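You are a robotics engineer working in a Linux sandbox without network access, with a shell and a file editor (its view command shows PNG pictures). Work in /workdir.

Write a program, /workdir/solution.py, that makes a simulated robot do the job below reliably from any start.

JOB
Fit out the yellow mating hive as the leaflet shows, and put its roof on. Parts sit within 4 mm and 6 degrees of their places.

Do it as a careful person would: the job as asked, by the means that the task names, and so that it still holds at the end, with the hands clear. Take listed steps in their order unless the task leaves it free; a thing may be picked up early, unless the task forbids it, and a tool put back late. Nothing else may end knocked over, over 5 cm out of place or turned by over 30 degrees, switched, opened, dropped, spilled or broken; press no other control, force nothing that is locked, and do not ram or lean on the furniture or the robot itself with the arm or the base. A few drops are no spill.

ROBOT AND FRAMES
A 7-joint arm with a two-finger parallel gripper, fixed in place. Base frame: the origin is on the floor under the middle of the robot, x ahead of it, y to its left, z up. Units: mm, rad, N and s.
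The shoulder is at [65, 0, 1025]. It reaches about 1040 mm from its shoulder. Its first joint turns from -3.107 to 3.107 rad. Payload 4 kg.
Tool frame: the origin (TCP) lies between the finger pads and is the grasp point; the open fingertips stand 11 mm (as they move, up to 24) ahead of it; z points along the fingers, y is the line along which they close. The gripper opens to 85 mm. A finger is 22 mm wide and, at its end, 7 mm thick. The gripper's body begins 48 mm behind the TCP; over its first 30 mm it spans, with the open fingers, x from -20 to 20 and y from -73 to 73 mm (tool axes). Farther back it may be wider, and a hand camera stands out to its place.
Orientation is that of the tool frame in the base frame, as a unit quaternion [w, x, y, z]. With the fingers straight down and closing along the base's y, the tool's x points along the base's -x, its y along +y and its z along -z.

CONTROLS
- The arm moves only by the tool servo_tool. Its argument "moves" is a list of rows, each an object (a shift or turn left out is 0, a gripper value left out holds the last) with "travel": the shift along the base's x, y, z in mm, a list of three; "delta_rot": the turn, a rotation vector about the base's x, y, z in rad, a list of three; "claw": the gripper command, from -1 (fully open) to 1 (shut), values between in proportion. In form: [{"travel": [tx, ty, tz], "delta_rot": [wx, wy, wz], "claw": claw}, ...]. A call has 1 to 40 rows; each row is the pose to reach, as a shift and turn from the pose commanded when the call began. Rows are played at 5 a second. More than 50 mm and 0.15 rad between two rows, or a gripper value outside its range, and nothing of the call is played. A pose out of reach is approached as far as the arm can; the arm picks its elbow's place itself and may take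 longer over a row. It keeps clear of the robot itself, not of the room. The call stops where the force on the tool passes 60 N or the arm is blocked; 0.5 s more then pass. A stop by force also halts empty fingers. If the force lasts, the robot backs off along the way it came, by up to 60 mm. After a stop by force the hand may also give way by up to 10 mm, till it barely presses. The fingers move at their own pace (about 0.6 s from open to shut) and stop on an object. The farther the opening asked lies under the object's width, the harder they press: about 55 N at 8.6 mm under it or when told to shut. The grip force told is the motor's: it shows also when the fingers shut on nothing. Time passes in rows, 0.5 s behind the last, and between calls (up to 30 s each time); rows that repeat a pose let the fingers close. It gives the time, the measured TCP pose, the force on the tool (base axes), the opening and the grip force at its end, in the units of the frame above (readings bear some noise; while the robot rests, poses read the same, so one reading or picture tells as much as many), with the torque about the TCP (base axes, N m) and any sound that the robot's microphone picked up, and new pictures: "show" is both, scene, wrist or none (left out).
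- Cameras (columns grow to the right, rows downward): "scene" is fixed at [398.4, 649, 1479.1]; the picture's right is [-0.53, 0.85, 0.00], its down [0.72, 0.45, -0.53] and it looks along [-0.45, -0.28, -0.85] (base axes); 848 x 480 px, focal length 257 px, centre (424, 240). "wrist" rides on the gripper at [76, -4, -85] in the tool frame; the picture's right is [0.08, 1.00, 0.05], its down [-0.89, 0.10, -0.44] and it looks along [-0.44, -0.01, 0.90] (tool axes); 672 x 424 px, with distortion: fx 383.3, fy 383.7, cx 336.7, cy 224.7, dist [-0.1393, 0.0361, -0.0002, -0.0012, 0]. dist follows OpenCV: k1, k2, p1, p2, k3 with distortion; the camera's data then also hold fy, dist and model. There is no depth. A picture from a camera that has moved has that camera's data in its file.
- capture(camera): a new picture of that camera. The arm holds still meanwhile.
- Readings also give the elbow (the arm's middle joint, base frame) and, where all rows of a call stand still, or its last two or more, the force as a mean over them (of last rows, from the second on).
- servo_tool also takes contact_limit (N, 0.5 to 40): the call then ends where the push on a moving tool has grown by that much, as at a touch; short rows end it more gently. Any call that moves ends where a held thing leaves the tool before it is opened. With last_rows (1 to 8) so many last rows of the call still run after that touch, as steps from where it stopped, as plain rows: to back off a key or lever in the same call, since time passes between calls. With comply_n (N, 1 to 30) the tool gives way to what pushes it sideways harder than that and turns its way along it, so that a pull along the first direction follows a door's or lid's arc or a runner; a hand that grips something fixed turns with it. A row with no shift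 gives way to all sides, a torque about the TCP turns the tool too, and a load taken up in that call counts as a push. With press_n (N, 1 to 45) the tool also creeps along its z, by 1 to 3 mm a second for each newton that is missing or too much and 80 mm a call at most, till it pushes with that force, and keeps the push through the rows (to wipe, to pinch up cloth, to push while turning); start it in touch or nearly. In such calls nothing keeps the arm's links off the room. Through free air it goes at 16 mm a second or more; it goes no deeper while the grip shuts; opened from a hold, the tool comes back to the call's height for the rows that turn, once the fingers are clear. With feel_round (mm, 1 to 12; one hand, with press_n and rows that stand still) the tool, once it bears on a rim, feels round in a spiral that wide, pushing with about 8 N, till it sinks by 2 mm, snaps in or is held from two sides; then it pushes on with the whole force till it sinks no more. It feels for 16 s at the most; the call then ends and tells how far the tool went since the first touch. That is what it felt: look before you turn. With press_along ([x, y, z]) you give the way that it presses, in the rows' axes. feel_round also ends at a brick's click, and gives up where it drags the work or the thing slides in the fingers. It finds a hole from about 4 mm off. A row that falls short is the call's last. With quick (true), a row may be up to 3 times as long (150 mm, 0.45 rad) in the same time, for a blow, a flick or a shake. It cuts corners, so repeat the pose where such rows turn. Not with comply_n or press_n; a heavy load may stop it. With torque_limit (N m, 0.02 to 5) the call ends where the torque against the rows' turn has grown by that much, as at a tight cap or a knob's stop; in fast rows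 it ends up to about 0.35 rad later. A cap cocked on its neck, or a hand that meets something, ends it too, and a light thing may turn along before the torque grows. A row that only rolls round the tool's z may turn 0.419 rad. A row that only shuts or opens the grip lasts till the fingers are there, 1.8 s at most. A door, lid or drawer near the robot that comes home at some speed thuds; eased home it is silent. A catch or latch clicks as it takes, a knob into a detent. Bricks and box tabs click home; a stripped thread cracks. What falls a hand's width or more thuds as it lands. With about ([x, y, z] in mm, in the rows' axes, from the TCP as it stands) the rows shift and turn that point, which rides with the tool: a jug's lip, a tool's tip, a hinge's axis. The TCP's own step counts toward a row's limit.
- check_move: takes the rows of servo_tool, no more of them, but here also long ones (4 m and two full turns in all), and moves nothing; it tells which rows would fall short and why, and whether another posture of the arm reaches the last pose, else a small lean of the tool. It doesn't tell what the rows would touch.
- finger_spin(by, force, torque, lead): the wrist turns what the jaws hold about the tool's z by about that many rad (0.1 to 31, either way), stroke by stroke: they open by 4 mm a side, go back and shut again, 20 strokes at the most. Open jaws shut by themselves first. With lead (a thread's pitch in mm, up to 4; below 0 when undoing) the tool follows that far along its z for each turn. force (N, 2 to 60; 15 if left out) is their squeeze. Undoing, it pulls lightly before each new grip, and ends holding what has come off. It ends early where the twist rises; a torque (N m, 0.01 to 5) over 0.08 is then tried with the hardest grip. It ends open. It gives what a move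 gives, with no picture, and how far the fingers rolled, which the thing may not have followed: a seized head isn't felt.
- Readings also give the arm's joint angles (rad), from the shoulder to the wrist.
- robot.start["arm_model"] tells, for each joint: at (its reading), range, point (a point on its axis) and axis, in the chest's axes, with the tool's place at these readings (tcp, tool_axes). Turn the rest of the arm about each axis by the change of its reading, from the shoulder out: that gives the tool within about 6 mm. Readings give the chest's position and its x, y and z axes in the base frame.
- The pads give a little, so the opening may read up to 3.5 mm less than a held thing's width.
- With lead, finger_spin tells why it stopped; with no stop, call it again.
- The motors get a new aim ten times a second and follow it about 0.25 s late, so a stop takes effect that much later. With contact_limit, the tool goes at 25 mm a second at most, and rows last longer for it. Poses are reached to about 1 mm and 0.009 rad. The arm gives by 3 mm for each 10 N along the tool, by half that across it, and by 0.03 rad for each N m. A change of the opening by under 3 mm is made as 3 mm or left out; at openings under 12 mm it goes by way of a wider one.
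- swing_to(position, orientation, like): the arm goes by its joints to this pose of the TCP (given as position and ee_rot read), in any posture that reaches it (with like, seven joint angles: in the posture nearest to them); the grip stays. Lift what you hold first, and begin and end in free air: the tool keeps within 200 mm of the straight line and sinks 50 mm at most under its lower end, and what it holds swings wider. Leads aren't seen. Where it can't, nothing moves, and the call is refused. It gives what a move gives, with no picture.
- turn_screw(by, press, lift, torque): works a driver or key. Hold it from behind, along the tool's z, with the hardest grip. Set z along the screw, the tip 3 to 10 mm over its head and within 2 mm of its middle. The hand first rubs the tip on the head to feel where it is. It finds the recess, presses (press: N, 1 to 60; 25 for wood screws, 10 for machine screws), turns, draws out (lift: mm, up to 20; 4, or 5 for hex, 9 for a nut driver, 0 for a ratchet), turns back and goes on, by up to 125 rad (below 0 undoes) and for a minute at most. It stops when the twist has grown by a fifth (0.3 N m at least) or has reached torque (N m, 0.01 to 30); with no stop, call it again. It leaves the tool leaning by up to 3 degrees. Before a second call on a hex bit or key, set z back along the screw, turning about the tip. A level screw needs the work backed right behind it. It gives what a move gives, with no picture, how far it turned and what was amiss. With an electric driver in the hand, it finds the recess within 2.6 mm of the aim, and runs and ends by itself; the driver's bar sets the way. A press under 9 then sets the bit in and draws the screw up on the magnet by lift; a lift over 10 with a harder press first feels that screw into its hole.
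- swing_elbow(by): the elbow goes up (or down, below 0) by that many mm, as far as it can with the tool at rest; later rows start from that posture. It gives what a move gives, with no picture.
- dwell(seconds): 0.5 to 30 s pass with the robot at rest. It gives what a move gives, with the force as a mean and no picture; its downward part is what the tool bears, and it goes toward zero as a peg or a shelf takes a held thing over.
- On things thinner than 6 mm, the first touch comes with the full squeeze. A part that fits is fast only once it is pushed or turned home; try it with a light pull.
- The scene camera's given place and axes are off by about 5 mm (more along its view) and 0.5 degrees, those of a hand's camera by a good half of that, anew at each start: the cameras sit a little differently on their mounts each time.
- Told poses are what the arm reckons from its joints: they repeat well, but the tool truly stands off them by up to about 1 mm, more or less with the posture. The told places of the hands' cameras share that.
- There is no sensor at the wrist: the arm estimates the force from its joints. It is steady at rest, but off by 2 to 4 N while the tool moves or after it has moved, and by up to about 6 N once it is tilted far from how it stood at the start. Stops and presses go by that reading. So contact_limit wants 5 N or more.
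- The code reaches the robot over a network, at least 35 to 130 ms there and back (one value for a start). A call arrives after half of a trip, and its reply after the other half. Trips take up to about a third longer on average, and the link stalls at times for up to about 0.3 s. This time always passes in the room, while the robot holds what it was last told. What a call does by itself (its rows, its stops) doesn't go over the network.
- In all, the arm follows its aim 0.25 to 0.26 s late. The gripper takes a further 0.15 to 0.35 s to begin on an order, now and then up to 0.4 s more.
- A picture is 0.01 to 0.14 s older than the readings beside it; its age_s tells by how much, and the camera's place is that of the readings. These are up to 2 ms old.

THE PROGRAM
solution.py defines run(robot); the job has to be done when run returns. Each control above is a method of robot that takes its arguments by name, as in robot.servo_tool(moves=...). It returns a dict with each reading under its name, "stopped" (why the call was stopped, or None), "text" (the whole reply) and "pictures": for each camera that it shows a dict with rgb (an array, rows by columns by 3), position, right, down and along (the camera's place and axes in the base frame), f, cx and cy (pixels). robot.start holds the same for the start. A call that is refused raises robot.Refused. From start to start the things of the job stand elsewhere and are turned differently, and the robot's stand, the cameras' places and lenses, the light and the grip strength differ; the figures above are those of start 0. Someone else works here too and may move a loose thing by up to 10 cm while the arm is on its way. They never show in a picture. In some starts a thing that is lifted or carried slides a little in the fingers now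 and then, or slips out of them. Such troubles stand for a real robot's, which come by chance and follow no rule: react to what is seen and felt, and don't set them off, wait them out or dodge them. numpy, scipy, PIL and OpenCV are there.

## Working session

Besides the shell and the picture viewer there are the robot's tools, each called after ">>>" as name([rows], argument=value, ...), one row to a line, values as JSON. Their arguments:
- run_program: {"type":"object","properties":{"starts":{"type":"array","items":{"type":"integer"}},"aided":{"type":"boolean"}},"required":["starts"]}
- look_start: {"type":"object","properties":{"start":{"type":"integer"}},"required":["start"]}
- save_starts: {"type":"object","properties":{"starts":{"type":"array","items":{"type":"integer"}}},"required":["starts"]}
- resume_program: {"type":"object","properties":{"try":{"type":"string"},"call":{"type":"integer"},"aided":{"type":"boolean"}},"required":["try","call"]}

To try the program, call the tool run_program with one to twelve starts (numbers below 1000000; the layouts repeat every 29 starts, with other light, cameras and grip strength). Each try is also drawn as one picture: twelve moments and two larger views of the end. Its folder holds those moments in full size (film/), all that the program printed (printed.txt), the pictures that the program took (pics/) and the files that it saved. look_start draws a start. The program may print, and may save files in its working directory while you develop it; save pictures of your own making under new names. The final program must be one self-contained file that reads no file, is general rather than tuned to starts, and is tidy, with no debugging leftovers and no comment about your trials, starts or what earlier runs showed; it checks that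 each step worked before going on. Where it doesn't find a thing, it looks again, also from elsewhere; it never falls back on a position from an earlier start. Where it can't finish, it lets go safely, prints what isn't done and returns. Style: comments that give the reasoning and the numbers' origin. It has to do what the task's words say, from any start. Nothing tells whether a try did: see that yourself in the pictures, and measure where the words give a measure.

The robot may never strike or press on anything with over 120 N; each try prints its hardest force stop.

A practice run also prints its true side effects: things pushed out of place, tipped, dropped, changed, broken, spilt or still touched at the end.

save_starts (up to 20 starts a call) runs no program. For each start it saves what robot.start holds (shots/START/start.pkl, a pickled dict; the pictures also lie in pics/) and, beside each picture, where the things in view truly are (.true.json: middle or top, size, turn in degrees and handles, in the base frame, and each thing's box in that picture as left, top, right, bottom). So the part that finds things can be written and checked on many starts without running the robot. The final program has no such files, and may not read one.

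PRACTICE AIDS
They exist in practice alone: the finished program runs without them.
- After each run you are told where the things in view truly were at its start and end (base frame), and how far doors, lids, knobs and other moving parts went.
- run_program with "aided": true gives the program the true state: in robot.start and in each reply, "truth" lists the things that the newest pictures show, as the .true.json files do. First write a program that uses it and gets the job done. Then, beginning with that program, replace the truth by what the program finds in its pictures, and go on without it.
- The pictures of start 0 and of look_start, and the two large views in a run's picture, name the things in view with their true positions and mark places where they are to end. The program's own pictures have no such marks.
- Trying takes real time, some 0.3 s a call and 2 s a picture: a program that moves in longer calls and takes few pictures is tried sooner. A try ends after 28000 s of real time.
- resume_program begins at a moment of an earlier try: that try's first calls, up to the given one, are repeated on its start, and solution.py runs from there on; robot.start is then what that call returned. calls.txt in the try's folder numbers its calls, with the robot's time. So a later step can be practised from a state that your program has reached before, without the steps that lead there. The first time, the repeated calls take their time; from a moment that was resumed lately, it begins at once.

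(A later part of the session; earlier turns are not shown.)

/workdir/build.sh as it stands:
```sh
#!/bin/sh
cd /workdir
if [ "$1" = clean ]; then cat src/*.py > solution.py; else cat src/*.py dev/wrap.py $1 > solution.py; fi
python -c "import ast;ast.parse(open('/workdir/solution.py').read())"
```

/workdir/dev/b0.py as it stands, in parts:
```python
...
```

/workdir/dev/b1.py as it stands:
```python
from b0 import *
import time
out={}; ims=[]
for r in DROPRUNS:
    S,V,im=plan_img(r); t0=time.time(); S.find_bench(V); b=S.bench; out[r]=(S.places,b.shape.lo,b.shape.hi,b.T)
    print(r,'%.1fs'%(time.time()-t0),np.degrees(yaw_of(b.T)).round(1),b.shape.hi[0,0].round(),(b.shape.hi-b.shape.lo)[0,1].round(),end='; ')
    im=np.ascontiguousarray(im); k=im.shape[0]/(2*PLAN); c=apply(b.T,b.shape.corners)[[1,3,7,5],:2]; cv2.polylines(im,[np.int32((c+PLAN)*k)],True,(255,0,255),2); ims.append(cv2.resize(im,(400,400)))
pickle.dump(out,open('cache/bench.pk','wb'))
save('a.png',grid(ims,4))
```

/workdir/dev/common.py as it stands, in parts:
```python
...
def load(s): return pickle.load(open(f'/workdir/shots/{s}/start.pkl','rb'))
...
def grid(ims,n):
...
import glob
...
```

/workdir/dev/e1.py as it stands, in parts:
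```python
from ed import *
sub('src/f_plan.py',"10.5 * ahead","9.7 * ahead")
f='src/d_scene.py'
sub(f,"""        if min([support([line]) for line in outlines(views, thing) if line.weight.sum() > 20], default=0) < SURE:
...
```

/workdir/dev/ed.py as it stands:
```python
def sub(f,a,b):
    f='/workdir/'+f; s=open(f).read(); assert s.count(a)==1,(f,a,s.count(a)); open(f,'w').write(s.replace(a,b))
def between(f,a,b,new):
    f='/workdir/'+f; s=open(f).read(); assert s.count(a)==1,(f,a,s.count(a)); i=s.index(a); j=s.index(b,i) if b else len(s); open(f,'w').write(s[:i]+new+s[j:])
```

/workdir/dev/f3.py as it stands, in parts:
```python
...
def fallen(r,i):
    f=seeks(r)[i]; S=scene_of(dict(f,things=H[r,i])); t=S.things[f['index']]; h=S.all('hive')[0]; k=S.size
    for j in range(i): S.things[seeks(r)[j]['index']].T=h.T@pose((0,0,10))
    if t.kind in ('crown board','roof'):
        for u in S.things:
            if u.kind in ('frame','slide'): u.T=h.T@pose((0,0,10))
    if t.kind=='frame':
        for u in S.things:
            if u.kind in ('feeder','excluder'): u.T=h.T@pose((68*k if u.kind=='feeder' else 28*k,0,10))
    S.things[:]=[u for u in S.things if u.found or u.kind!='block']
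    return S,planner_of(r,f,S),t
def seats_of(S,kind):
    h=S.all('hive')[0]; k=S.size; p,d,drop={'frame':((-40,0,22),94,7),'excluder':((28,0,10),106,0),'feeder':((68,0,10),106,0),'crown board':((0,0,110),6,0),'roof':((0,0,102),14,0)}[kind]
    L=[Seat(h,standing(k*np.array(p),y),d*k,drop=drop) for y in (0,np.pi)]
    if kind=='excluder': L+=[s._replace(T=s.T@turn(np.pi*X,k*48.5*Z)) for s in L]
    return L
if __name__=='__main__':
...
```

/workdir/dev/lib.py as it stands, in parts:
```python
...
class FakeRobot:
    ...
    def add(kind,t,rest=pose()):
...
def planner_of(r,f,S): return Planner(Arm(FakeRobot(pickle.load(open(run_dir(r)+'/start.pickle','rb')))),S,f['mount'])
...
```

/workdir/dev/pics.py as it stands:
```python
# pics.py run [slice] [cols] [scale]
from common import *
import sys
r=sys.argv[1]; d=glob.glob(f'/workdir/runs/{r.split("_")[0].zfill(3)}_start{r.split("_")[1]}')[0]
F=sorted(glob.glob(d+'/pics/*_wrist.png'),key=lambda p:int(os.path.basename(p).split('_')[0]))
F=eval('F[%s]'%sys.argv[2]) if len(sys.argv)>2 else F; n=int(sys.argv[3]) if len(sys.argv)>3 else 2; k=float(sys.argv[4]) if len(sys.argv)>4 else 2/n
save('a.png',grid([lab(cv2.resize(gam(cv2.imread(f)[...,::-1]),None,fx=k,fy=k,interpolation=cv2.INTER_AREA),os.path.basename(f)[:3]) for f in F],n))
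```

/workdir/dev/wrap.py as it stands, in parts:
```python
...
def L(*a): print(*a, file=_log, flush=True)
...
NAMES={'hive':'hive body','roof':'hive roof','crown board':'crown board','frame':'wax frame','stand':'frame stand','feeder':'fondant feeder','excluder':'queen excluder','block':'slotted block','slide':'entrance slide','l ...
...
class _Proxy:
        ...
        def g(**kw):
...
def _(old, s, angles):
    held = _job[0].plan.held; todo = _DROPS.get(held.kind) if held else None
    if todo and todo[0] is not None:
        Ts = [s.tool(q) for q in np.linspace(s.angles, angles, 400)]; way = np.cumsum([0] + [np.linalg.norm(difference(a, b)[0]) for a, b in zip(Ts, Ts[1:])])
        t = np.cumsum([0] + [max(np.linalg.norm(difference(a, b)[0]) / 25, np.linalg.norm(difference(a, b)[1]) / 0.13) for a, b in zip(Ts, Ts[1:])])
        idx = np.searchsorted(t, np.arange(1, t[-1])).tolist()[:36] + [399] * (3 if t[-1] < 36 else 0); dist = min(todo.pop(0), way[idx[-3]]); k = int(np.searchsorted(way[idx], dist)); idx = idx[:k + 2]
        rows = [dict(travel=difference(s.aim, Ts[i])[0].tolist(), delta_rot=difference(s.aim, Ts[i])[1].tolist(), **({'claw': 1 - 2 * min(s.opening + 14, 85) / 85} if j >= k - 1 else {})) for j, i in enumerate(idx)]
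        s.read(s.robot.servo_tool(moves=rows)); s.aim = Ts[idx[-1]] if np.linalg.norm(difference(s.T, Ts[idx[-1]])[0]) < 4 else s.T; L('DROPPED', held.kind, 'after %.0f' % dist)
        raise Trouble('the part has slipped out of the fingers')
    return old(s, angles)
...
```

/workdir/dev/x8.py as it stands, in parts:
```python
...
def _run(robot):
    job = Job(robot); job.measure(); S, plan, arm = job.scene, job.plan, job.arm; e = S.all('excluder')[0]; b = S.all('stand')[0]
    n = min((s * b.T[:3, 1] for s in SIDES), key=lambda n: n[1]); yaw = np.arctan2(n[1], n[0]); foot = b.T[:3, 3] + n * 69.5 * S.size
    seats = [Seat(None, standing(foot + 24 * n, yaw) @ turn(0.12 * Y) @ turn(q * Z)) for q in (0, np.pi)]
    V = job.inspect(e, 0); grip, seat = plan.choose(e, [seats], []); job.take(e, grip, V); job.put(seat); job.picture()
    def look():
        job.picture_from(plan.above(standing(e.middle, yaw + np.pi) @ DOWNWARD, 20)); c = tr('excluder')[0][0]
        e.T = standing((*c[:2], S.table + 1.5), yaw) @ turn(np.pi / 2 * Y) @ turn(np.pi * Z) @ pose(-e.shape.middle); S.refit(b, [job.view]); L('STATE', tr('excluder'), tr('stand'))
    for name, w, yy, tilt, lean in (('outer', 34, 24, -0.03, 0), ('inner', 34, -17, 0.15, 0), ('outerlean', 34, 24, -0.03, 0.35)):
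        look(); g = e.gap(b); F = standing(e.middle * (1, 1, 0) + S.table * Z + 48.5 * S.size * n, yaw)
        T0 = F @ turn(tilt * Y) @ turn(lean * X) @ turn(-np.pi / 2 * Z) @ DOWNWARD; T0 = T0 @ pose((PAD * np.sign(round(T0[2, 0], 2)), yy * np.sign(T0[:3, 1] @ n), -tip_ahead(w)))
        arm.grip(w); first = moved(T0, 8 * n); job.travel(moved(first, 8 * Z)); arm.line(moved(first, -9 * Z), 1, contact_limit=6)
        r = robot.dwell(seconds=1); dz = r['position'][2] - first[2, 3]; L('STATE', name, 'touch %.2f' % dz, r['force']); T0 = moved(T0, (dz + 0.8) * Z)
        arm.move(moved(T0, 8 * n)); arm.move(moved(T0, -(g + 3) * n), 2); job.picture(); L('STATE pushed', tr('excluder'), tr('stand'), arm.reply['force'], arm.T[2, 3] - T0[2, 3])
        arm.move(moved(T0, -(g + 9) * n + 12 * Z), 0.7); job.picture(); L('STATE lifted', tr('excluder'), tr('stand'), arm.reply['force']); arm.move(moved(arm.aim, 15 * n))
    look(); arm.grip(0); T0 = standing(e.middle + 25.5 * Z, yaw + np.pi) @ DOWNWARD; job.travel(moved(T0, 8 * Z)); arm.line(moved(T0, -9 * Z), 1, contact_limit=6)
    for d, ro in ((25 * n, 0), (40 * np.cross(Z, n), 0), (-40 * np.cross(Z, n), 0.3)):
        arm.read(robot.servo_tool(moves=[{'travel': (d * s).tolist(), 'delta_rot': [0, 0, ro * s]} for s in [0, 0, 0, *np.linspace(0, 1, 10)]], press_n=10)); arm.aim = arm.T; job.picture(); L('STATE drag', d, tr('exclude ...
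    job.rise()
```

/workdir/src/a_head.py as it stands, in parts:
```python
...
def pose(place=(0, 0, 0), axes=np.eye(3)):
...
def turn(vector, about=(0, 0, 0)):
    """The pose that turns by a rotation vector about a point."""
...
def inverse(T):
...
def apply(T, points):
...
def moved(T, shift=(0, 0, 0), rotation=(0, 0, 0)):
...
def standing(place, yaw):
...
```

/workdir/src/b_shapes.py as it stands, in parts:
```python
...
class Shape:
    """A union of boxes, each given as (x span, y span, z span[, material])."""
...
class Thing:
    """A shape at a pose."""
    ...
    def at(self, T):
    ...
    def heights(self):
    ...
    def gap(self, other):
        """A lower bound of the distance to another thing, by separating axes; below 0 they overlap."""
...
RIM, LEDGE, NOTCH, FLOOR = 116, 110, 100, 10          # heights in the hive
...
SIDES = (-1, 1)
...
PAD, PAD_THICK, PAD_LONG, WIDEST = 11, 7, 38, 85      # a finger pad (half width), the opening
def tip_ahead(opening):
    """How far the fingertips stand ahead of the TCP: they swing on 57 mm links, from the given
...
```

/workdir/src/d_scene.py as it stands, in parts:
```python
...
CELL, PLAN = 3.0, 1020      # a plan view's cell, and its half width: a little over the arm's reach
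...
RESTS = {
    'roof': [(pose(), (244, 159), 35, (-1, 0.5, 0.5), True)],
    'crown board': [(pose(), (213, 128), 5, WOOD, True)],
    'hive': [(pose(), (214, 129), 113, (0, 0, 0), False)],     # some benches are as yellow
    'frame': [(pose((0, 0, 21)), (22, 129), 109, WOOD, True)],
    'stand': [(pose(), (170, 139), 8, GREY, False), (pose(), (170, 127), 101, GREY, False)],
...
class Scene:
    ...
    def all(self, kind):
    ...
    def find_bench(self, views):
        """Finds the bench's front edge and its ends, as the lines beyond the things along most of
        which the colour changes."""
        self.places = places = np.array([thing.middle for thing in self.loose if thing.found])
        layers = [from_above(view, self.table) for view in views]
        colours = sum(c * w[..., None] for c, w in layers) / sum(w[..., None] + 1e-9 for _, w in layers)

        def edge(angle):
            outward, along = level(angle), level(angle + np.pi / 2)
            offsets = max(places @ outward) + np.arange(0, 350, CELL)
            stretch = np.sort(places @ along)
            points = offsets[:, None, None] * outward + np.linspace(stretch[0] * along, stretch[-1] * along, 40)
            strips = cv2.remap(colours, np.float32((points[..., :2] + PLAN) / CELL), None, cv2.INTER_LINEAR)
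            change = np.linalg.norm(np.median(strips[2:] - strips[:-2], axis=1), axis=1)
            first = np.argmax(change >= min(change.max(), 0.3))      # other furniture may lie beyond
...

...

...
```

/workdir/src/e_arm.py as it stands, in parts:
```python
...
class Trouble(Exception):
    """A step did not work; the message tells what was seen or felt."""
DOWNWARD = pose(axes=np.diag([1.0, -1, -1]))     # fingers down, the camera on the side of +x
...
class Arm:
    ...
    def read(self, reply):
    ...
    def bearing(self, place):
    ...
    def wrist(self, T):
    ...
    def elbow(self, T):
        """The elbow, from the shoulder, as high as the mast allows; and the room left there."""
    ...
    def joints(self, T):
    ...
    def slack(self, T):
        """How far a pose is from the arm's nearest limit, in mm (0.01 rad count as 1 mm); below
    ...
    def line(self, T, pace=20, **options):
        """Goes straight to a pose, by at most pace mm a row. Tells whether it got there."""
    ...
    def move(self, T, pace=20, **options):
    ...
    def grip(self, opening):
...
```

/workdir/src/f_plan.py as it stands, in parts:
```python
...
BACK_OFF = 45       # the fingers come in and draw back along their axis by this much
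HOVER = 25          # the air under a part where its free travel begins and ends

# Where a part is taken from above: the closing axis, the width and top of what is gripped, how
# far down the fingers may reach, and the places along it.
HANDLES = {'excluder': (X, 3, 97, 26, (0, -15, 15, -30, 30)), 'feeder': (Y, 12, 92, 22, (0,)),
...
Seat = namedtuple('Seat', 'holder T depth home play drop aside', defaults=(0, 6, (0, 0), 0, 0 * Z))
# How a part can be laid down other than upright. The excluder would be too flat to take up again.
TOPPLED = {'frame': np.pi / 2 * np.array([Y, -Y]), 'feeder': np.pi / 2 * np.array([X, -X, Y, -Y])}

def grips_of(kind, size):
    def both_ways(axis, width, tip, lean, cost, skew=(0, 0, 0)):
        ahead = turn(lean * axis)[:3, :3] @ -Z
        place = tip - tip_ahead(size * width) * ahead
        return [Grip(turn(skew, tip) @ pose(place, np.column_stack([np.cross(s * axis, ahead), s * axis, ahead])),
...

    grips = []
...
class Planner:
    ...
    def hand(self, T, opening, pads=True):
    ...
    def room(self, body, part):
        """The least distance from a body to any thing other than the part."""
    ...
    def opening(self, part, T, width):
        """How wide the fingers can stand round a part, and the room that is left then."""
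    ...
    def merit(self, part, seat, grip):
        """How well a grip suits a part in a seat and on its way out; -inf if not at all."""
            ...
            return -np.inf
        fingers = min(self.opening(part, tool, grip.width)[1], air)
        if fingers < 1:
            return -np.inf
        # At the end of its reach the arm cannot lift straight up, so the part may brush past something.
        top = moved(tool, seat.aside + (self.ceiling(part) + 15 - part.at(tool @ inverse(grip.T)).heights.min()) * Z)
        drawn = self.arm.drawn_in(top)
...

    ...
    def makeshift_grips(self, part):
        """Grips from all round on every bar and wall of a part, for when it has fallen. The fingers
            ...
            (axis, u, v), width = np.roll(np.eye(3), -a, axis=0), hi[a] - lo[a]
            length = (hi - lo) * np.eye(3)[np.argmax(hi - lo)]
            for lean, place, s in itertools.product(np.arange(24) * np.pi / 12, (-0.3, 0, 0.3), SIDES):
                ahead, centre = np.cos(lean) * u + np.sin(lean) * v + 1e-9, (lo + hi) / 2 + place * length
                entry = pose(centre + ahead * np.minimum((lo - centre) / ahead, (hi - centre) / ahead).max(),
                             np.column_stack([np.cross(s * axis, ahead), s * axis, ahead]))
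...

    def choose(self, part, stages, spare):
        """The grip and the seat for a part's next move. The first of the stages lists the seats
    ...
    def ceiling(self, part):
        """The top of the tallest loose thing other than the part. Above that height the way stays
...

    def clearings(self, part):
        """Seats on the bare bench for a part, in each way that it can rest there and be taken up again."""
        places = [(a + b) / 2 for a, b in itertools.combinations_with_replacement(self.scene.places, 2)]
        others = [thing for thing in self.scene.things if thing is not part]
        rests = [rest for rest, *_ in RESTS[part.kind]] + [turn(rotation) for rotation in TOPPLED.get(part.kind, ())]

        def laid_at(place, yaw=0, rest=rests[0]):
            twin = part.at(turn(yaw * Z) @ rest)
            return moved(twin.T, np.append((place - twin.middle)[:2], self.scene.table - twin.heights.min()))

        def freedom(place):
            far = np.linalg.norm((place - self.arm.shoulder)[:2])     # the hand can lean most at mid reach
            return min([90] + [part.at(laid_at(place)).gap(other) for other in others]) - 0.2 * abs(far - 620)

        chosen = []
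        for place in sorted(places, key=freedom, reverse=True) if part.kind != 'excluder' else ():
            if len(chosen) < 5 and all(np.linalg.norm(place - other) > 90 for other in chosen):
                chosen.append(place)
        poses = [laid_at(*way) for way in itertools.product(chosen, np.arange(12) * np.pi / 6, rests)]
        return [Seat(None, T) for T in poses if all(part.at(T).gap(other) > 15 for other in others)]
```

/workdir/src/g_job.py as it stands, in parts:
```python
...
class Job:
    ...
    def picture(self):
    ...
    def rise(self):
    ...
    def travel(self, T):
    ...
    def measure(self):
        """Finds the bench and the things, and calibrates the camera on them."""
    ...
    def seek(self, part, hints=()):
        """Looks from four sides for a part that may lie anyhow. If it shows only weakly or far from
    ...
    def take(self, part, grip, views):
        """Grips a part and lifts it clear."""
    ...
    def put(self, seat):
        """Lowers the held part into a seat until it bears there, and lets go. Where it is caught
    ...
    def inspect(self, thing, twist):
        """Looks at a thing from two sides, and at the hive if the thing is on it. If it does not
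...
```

View /workdir/v/a.png

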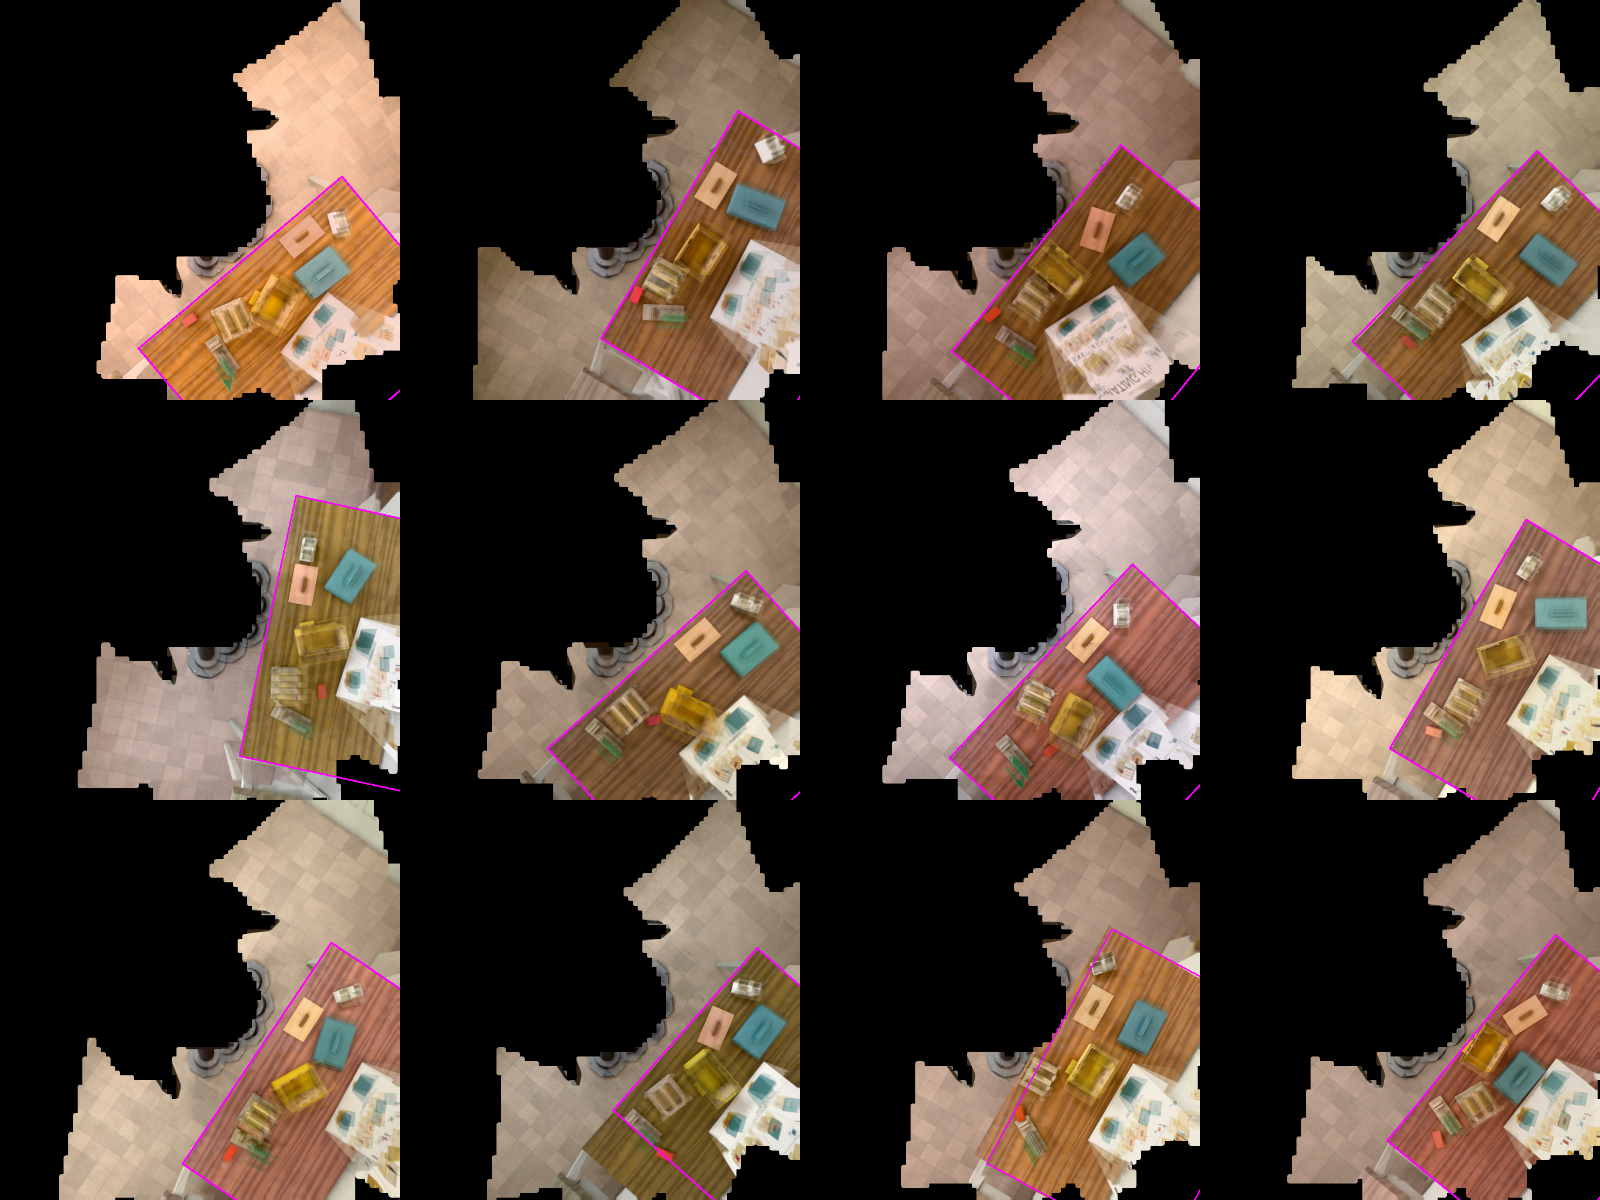

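```bash
cd /workdir/dev && export OMP_NUM_THREADS=1 && python - <<'E'
from ed import *
sub('src/d_scene.py',"""        self.places = places = np.array([thing.middle for thing in self.loose if thing.found])
""","""        self.places = [thing.middle for thing in self.loose if thing.found]
        corners = np.vstack([apply(thing.T, thing.shape.corners) for thing in self.loose if thing.found])
""")
sub('src/d_scene.py',"""            offsets = max(places @ outward) + np.arange(0, 350, CELL)
            stretch = np.sort(places @ along)
""","""            offsets = max(corners @ outward) + np.arange(-12, 330, CELL)
            stretch = np.sort(corners @ along)
""")
E
python b1.py
```

```text
23_0 0.4s -130.1 -377.0 1358.0; 24_1 0.4s -148.9 -368.0 1354.0; 24_2 0.3s -140.8 -300.0 1363.0; 24_3 0.3s -136.1 -330.0 1355.0; 24_4 0.3s -167.6 -367.0 1357.0; 24_5 0.4s -131.8 -388.0 1357.0; 24_6 0.3s -136.8 -365.0 1356.0; 24_7 0.3s -149.4 -341.0 1362.0; 24_8 0.3s -145.9 -391.0 1356.0; 24_9 0.3s -138.5 -425.0 1356.0; 24_10 0.3s -149.4 -280.0 1359.0; 24_11 0.4s -141.3 -401.0 1358.0; 
```

View /workdir/v/a.png

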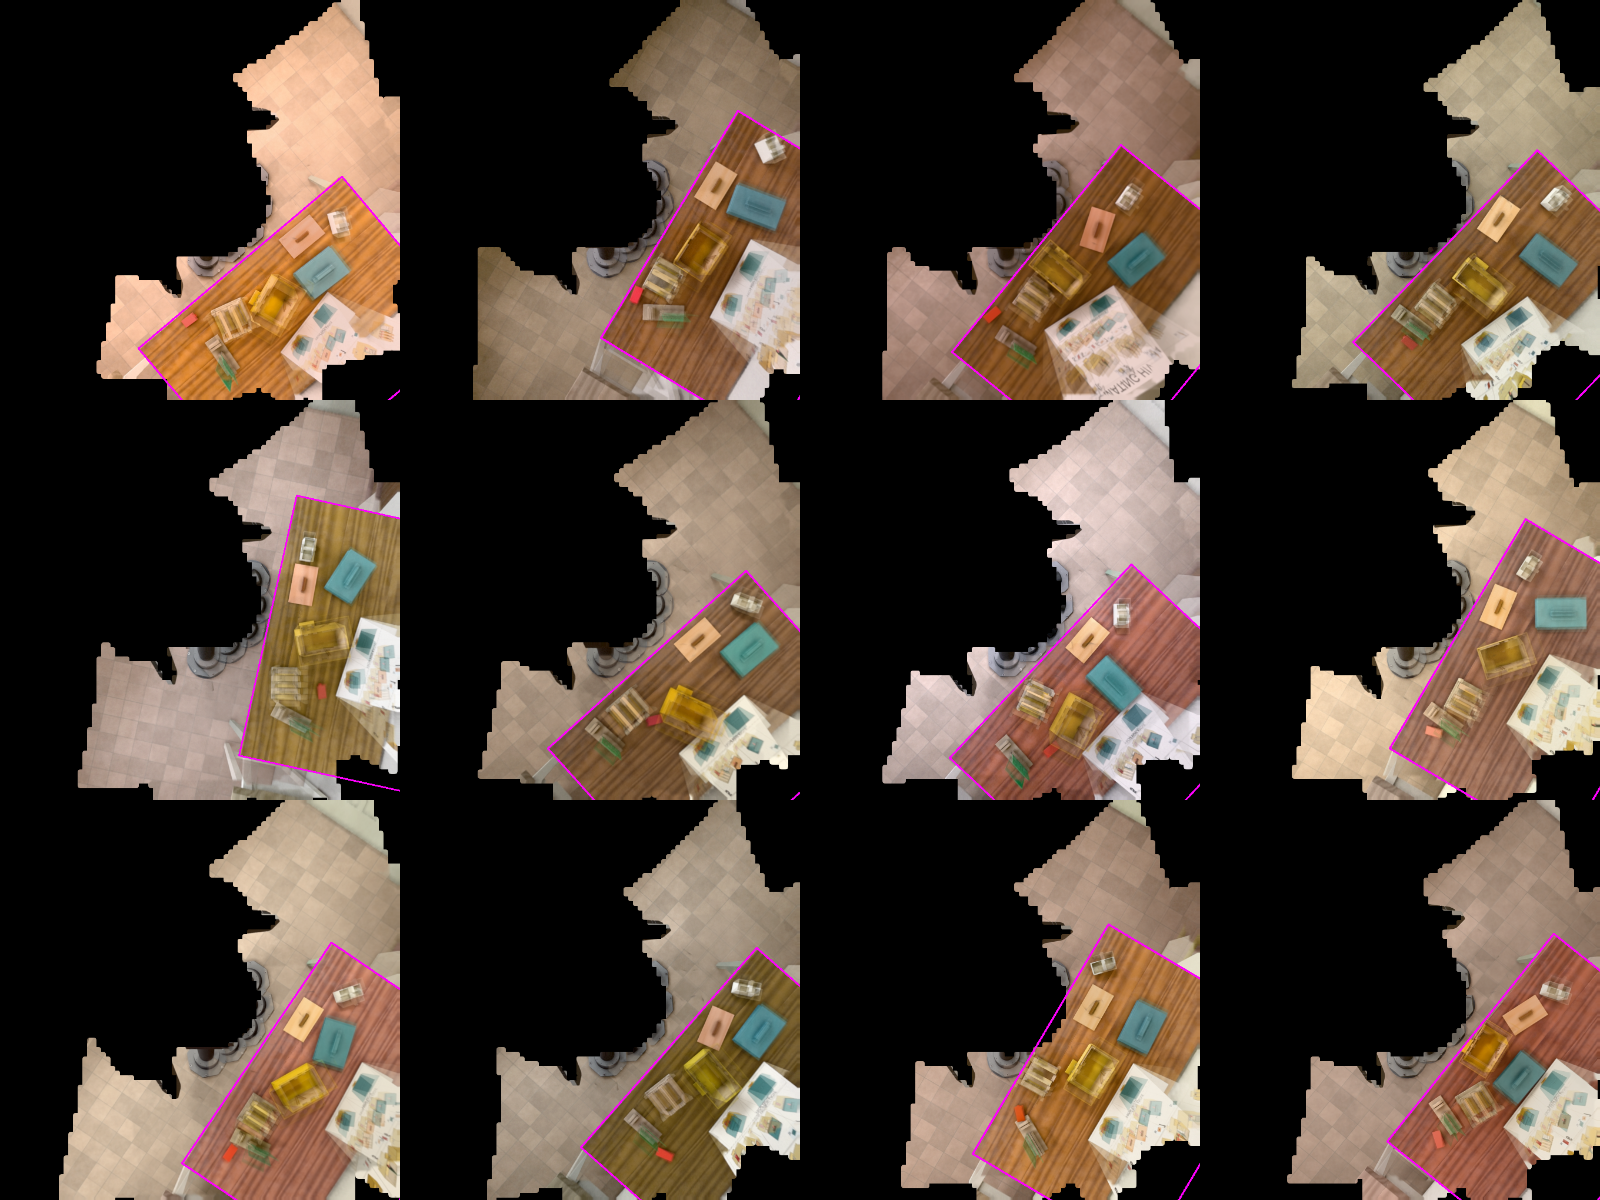

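```bash
cd /workdir/dev && export OMP_NUM_THREADS=1 && python - <<'E'
from ed import *
f='src/f_plan.py'
sub(f,"""HOVER = 25          # the air under a part where its free travel begins and ends
""","""HOVER = 25          # the air under a part where its free travel begins and ends
BRINK = 19          # a part that juts over the bench's edge keeps its middle this far inside
STRADDLE = 44       # the opening with which the fingertips drag a plate
""")
between(f,"# How a part can be laid down other","\n\n\ndef grips_of","""# The axes about which a part can be laid on its side.
TOPPLED = {'frame': (Y, -Y), 'feeder': (X, -X, Y, -Y), 'excluder': (Y, -Y)}""")
sub(f,"""            length = (hi - lo) * np.eye(3)[np.argmax(hi - lo)]
            for lean, place, s in itertools.product(np.arange(24) * np.pi / 12, (-0.3, 0, 0.3), SIDES):
                ahead, centre = np.cos(lean) * u + np.sin(lean) * v + 1e-9, (lo + hi) / 2 + place * length
""","""            for lean, place, s in itertools.product(np.arange(24) * np.pi / 12, (-0.33, 0, 0.33), SIDES):
                ahead = np.cos(lean) * u + np.sin(lean) * v + 1e-9
                centre = (lo + hi) / 2 + place * (hi - lo) * np.cross(axis, ahead)
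""")
sub(f,"""        fingers = min(self.opening(part, tool, grip.width)[1], air)
        if fingers < 1:
            return -np.inf
""","""        fingers, seated = min(self.opening(part, tool, grip.width)[1], air), part.at(tool @ inverse(grip.T))
        # Drawn back, the hand has to get past the part on its way down or up.
        if fingers < 1 or any(self.hand(moved(poses[1], up * Z), grip.width + 12).gap(seated) < 3 for up in (14, 30)):
            return -np.inf
""")
sub(f,"(self.ceiling(part) + 15 - part.at(tool @ inverse(grip.T)).heights.min())","(self.ceiling(part) + 15 - seated.heights.min())")
between(f,"    def clearings(self, part):",None,'''    def clearings(self, part):
        """Seats on the bare bench for a part, in each way that it can rest there and be taken up
        again. The excluder lies flat, and so has to jut over the edge."""
        scene, bench = self.scene, self.scene.bench
        others = [thing for thing in scene.things if thing is not part]
        rests = [turn(np.pi / 2 * axis) for axis in TOPPLED.get(part.kind, ())]
        if part.kind == 'excluder':
            places = apply(bench.T, np.linspace(*bench.shape.corners[5::2], 40)[3:-3] - BRINK * X)
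        else:
            places = [(a + b) / 2 for a, b in itertools.combinations_with_replacement(scene.places, 2)]
            rests = [rest for rest, *_ in RESTS[part.kind]] + rests

        def laid_at(place, yaw=0, rest=rests[0]):
            twin = part.at(turn(yaw * Z) @ rest)
            return moved(twin.T, np.append((place - twin.middle)[:2], scene.table - twin.heights.min()))

        def freedom(place):
            far = np.linalg.norm((place - self.arm.shoulder)[:2])     # the hand can lean most at mid reach
            return min([90] + [part.at(laid_at(place)).gap(other) for other in others]) - 0.2 * abs(far - 620)

        chosen = []
        for place in sorted(places, key=freedom, reverse=True):
            if len(chosen) < 5 and all(np.linalg.norm(place - other) > 90 for other in chosen):
                chosen.append(place)
        poses = [laid_at(*way) for way in itertools.product(chosen, np.arange(12) * np.pi / 6, rests)]
        return [Seat(None, T) for T in poses if all(part.at(T).gap(other) > 15 for other in others)]

    def haul(self, part):
        """How to drag a plate toward the bench's front edge, to where it can be gripped: a pose with
        the fingertips on its middle, and the shifts of the way for as far as that pose serves.
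        The way is the cheapest over a grid. Brushing past things is dear, but not ruled out."""
        bench, step, grips = self.scene.bench, 15, list(self.makeshift_grips(part))
        outward = bench.shape.hi[0, 0] - BRINK - apply(inverse(bench.T), part.middle)[0]
        presses = [standing(part.middle, yaw) @ DOWNWARD @ turn(lean * Y) @ pose((PAD * np.sign(lean), 0, -tip_ahead(STRADDLE)))
                   for lean in (0, -0.35, 0.35, -0.7, 0.7) for yaw in np.arange(12) * np.pi / 6]

        def shift(cell):
            return bench.T[:3, :2] @ (outward - step * cell[0], step * cell[1])

        @functools.lru_cache(None)
        def serves(p, cell):
            poses = [moved(presses[p], shift(cell) + up * Z) for up in (0, 70)]
            return all(self.arm.slack(T) > 3 and self.room(self.hand(T, STRADDLE), part) > 3 for T in poses)

        queue, done = [(0, 1000, [(max(round(outward / step), 0), 0)])], set()
        while queue:
            cost, allowed, way = heapq.heappop(queue)
            cell = way[-1]
            if cell in done or cell[0] < 0:
                continue
            done.add(cell)
            plate = part.at(moved(part.T, shift(cell)))
            cut = 10 - self.room(plate, part)      # 10 mm of air are wanted
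            if cut > allowed or plate.gap(bench) > RIM or not any(serves(p, cell) for p in range(len(presses))):
                continue
            if cell[0] == 0 and len(way) > 1 and sum(self.merit(part, Seat(None, plate.T), grip) > -np.inf for grip in grips) > 5:
                stretches = [list(itertools.takewhile(functools.partial(serves, p), way[:16])) for p in range(len(presses))]
                p = np.argmax([len(stretch) for stretch in stretches])
                return presses[p], [shift(cell) for cell in stretches[p][1:]]
            for i, j in itertools.product((-1, 0, 1), repeat=2):
                heapq.heappush(queue, (cost + np.hypot(i, j) * (1 + max(cut, 0)), max(cut + 1, 28),
                                       way + [(cell[0] + i, cell[1] + j)]))
        raise Trouble(f'the {part.kind} can be neither gripped nor dragged to the edge of the bench')
''')
sub('dev/f3.py',"    return S,planner_of(r,f,S),t","""    S.places,lo,hi,T=pickle.load(open('cache/bench.pk','rb'))[r]; S.bench=Thing('bench',Shape([list(zip(lo[0],hi[0]))]),T)
    return S,planner_of(r,f,S),t""")
sub('dev/f3.py',"""    if kind=='excluder': L+=[s._replace(T=s.T@turn(np.pi*X,k*48.5*Z)) for s in L]
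""","")
E
cat > g1.py <<'E'
from f3 import *
# which approach directions are feasible along the edge
for r in ('24_2','24_9','24_4'):
    S,P,t=fallen(r,1); b=S.bench; G=list(P.makeshift_grips(t)); print(r,len(G),'shoulder',apply(inverse(b.T),P.arm.shoulder)-b.shape.hi[0]*X,b.shape.lo[0,1],b.shape.hi[0,1],P.arm.hand)
    S.things[:]=[u for u in S.things if u.kind in ('robot','excluder')]
    for y in np.arange(-600,601,100)+apply(inverse(b.T),P.arm.shoulder)[1]:
        row=[]
        for yaw in (0,0.6):
            T=b.T@standing((b.shape.hi[0,0]-BRINK,y,1.5),yaw)@turn(np.pi/2*Y)@pose(-t.shape.middle)
            ok=[g for g in G if P.merit(t,Seat(None,T),g)>-np.inf]
            row.append((len(ok),sorted({int(round(np.degrees(np.arctan2(*(-(inverse(b.T)@T@g.T)[1::-1,2]))))) for g in ok})))
        print(' far %.0f'%np.linalg.norm((t.at(T).middle-P.arm.shoulder)[:2]),*row)
E
python g1.py
```

```text
24_2 144 shoulder [253.91  38.01 285.2 ] -754.2732521014578 608.7709237079059 309.50008077544686
 far 659 (0, []) (0, [])
 far 570 (0, []) (0, [])
 far 484 (0, []) (0, [])
 far 406 (0, []) (0, [])
 far 338 (0, []) (0, [])
 far 291 (0, []) (0, [])
 far 273 (1, [45]) (1, [49])
 far 291 (6, [30, 45, 60]) (4, [34, 49, 64])
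 far 338 (16, [0, 15, 30, 45, 60]) (9, [4, 19, 34, 49, 64])
 far 406 (22, [-15, 0, 15, 30, 45]) (14, [-11, 4, 19, 34, 49])
 far 484 (22, [-30, -15, 0, 15, 30]) (14, [-26, -11, 4, 19, 34])
 far 570 (18, [-45, -30, 0, 15]) (18, [-41, -26, -11, 4, 19])
 far 659 (20, [-45, -30, -15, 0]) (15, [-56, -41, -26, -11, 4])
24_9 144 shoulder [379.61  39.93 274.68] -628.4569006257198 727.9452457883244 309.50006462034867
 far 720 (4, [30, 45]) (3, [49, 64])
 far 639 (0, []) (0, [])
 far 565 (0, []) (0, [])
 far 499 (0, []) (0, [])
 far 446 (0, []) (0, [])
 far 411 (2, [45]) (2, [49, 64])
 far 399 (6, [30, 45]) (4, [34, 49, 64])
 far 411 (10, [15, 30, 45]) (7, [19, 34, 49, 64])
 far 446 (14, [15, 30, 45]) (9, [19, 34, 49, 64])
 far 499 (16, [-15, 15, 30, 45]) (10, [-11, 19, 34, 49])
 far 565 (18, [-30, -15, 15, 30]) (10, [-26, -11, 19, 34])
 far 639 (18, [-30, -15, 15, 30]) (12, [-26, -11, 4, 19])
 far 720 (16, [-45, -30, -15, 15]) (11, [-56, -41, -26, -11, 4])
24_4 144 shoulder [308.21  12.8  285.86] -732.0784226091857 625.4144102904283 309.5001292406851
 far 683 (14, [0, 15, 30, 45]) (10, [4, 19, 34, 49])
 far 598 (0, []) (0, [])
 far 517 (0, []) (0, [])
 far 444 (0, []) (0, [])
 far 383 (6, [-45, -30, -15]) (4, [-56, -41, -26])
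 far 342 (1, [-45]) (1, [64])
 far 327 (1, [45]) (2, [49, 64])
 far 342 (4, [30, 45]) (4, [34, 49, 64])
 far 383 (14, [0, 15, 30, 45]) (9, [4, 19, 34, 49, 64])
 far 444 (20, [0, 15, 30, 45]) (14, [-11, 4, 19, 34, 49])
 far 517 (26, [-30, -15, 0, 15, 30]) (12, [-26, 4, 19, 34])
 far 598 (22, [-30, -15, 0, 15]) (12, [-41, -26, 4, 19])
 far 683 (20, [-45, -30, -15, 0]) (15, [-56, -41, -26, -11, 4])
```

```bash
cd /workdir/dev && export OMP_NUM_THREADS=1 && cat > g2.py <<'E'
from f3 import *
def why(a,T):
    w=a.wrist(T)
    if np.linalg.norm(w)>a.stretch: return 'F'
    if np.linalg.norm(w[:2])<170: return 'N'
    if a.elbow(T)[1]<0: return 'M'
    q=a.joints(T); j=a.limits - abs(q) - (0.2, 0.2, 0.2, 0.08, 0.2, 0.05, 0.2)
    if j.min()<0: return str(j.argmin()+1)
    if abs(q[5])<.2: return 's'
    return '.'
for r in ('24_2','24_9'):
    S,P,t=fallen(r,1); b=S.bench; a=P.arm; print(r,a.limits)
    for y in np.arange(-600,101,100)+apply(inverse(b.T),P.arm.shoulder)[1]:
        row=[]
        for tilt in (0,0.35,0.7,1.0):
            s=''
            for az in np.radians(np.arange(-90,91,15)):
                W=[why(a,b.T@standing((b.shape.hi[0,0]+10,y,1.5),np.pi+az)@turn((np.pi/2+tilt)*Y)@turn(k*np.pi/2*Z)@pose(-24*Z)) for k in SIDES]
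                s+=min(W)
            row.append(s)
        print('%5.0f'%y,*row)
E
python g2.py
```

```text
24_2 [3.05 2.2  3.05 2.53 3.05 2.04 3.05]
 -562 FFFFFFMMM6... FFFFFMMMM.... FFFFFMMM..... FFFFMM.....77
 -462 FFFFMMMMMMM6. FFFFMMMMMMM.. FFFMMMM...... MMM..........
 -362 FFFMMMMMMNN6. FFMMMMMMMMN4. 66......MM44. .............
 -262 FMMMMMM.NNNN. 666MMMMMNNNN. .......MMNN44 .......MM444.
 -162 666MMM.NNNN.. ..6.MM.NNNN4. .....MMNNNN44 .....MMNNNN44
  -62 ..66M.NNNN... ....MMNNNN4.. ...MMNNNNNN4. ...4MNNNNNN44
   38 ...MMNNN..... ...MNNNNN.... ..4MNNNNN44.. .444NNNNN444.
  138 ..MNNNN...... ..MNNNN4..... .4NNNNNN4.... 44NNNNNN44...
24_9 [3.05 2.2  3.05 2.53 3.05 2.04 3.05]
 -560 FFFFFFMM..... FFFFFMM...... FFFFFM....... FFFFM.....ss.
 -460 FFFFMMM666... FFFFMM....... FFFM......... FF........s..
 -360 FFFMMM66M66.. FFMM666.M.... F6........... .............
 -260 FF66666MNN... F6666..M4N4.. ........444.. .............
 -160 66666MMNNN... .....MMNNN... ......44N44.. .......444...
  -60 ....MMNNN.... .....MNNN4... .....4NNN4... .....44444...
   40 ...6MNNN..... ....6NNN4.... ...44NNN44... ....44444....
  140 ....NNN...... ...4NNN4..... ...4NNN4..... ...44444.....
```

```bash
cd /workdir/dev && export OMP_NUM_THREADS=1 && cat > x9.py <<'E'
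def tr(kind): return [[o[k] for k in ('centre', 'yaw', 'tilt')] for o in _truth[0] or [] if o['name'] == NAMES[kind]]
def _run(robot):
    job = Job(robot); job.measure(); S, plan, arm = job.scene, job.plan, job.arm; e = S.all('excluder')[0]; b = S.bench
    C = [standing(apply(b.T, (b.shape.hi[0, 0] - x, y, 0)), arm.bearing(e.middle) + q) @ turn(0.15 * Y) for x in (130, 180, 230, 280) for y in range(-600, 500, 30) for q in (0, np.pi)]
    C.sort(key=lambda T: -min(plan.room(e.at(T), e), 130) + 0.2 * abs(np.linalg.norm((T[:3, 3] - arm.shoulder)[:2]) - 560))
    V = job.inspect(e, 0); grip, seat = plan.choose(e, [[Seat(None, T) for T in C[:4]]], []); job.take(e, grip, V); job.put(seat)
    for w, n, ro, d in ((44, 10, 0.8, 0), (66, 10, -0.8, 0), (66, 5, 0.8, 0), (66, 16, -0.8, 0), (66, 10, 0, 60)):
        job.seek(e); y0 = np.arctan2(e.T[1, 1], e.T[0, 1]); L('STATE', tr('excluder'), e.middle, np.degrees(y0))
        T0 = max((standing(e.middle, y0 + s * np.pi / 2) @ DOWNWARD @ pose(-tip_ahead(w) * Z) for s in SIDES), key=lambda T: -abs(arm.joints(T)[6]))
        arm.grip(w); job.travel(moved(T0, 10 * Z)); arm.line(moved(T0, -9 * Z), 1, contact_limit=6)
        arm.read(robot.servo_tool(moves=[{'travel': (d * s * b.T[:3, 0]).tolist(), 'delta_rot': [0, 0, ro * s]} for s in [0, 0, 0, *np.linspace(0, 1, 14)]], press_n=n)); arm.aim = arm.T; job.picture(); L('STATE drag', w, n, np.degrees(ro), d * b.T[:3, 0], tr('excluder'), arm.reply['force'], arm.T[:3, 3] - T0[:3, 3])
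        arm.move(moved(arm.aim, 15 * Z)); job.rise()
E
cd .. && ./build.sh dev/x9.py
```

```text
(no output)
```

>>> run_program(starts=[4], aided=true)

```text
start 4: the program ran to its end; ended at 185 s after 62 calls; force stops 0; side effects: the hand isn't clear of nuc excluder; picture: runs/032_start4/film.png
truly, at the start (base frame, mm): hive body middle [592.0, 181.0, 793.0], turned -11.0 degrees; wax frame middle [426.0, 473.0, 801.0], turned 91.0 degrees; wax frame middle [427.0, 421.0, 801.0], turned 91.0 degrees; wax frame middle [428.0, 370.0, 801.0], turned 91.0 degrees; queen excluder middle [497.0, 615.0, 790.0], turned -63.0 degrees; entrance slide middle [614.0, 461.0, 742.0], turned -12.0 degrees; fondant feeder middle [540.0, -251.0, 782.0], turned 9.0 degrees; crown board middle [525.0, -79.0, 748.0], turned -80.0 degrees; hive roof middle [750.0, -119.0, 764.0], turned -57.0 degrees
truly, at the end (base frame, mm): hive body middle [592.0, 181.0, 793.0], turned -11.0 degrees; wax frame middle [426.0, 473.0, 801.0], turned 91.0 degrees; wax frame middle [427.0, 421.0, 801.0], turned 91.0 degrees; wax frame middle [428.0, 370.0, 801.0], turned 91.0 degrees; queen excluder middle [709.0, -311.0, 740.0], turned -84.0 degrees; entrance slide middle [614.0, 461.0, 742.0], turned -12.0 degrees; fondant feeder middle [540.0, -251.0, 782.0], turned 9.0 degrees; crown board middle [525.0, -79.0, 748.0], turned -80.0 degrees; hive roof middle [750.0, -119.0, 764.0], turned -57.0 degrees
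CRASH
```

```bash
cd /workdir && grep -E "STATE|hunt|TROUBLE|Error|END" runs/032_*/log.txt
```

```text
  hunt0 excluder 4 w 0.272 [ 708.5 -308.3    2. ] off 39 tilt 91 ERR 0.5,-0.3,1.1/-28.8 tilt 90
STATE [[[708.0, -308.0, 740.0], -125.0, 90]] [ 708.5 -308.3  741.1] -35.39802286468726
STATE drag 44 10 45.836623610465864 [-0. -0.  0.] [[[711.0, -312.0, 740.0], 126.0, 90]] [-0.7, -0.1, 9.4] [ 2.1 -1.1  0. ]
TROUBLE the arm fell short of its aim
END real 148 cpu 57 calls 62
```

```bash
cd /workdir && tail -22 runs/032_*/log.txt | cut -c1-260; tail -4 runs/032_*/calls.txt | cut -c1-300; cd dev; python pics.py 32_4 -2: 2 0.8
```

```text
   #54 t150 swing [ 646. -364.  996.] e [-0.4  0.6 -0.6] [ 4.9  1.   5.9] F [-1.7, -0.8, 1.8] w 85.2
  hunt0 excluder 4 w 0.272 [ 708.5 -308.3    2. ] off 39 tilt 91 ERR 0.5,-0.3,1.1/-28.8 tilt 90
STATE [[[708.0, -308.0, 740.0], -125.0, 90]] [ 708.5 -308.3  741.1] -35.39802286468726
   #56 t168 grip [ 646. -364.  996.] e [ 0.   0.1 -0.4] [ 4.9  1.   5.9] F [-2.0, -1.0, 1.0] w 44.0
   #57 t171 swing [ 691. -300.  892.] e [ 0.2 -0.1 -0.4] [-2.7  0.9  0.2] F [-0.1, 0.3, -0.7] w 44.0
   #58 t176 line [ 708. -308.  773.] e [-0.5  0.4 -0.1] [-3.6 -1.8 -1.5] F [0.3, 0.2, 0.3] w 44.4
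   #59 t180 line [ 709. -308.  764.] e [ 0.3  0.2  9.4] [-1.8 -0.9  0.2] F [-0.2, 0.5, 2.7] w 44.4 stopped in row 15: TOUCH
STATE drag 44 10 45.836623610465864 [-0. -0.  0.] [[[711.0, -312.0, 740.0], 126.0, 90]] [-0.7, -0.1, 9.4] [ 2.1 -1.1  0. ]
   #62 t185 line [ 709. -309.  771.] e [-1.9  0.7 -7.8] [ 0.8  7.2  2.8] F [0.3, 1.6, 0.6] w 44.4
TROUBLE the arm fell short of its aim
Traceback (most recent call last):
  File "solution.py", line 1843, in run
    try: _run(_Proxy(robot))
         ~~~~^^^^^^^^^^^^^^^
  File "solution.py", line 1858, in _run
    arm.move(moved(arm.aim, 15 * Z)); job.rise()
    ~~~~~~~~^^^^^^^^^^^^^^^^^^^^^^^^
  File "solution.py", line 1070, in move
    raise Trouble(self.reply['stopped'] or 'the arm fell short of its aim')
<run_path>.Trouble: the arm fell short of its aim

END real 148 cpu 57 calls 62
59 180.2 s servo_tool
60 184.3 s servo_tool
61 184.5 s capture
62 185.3 s servo_tool
```

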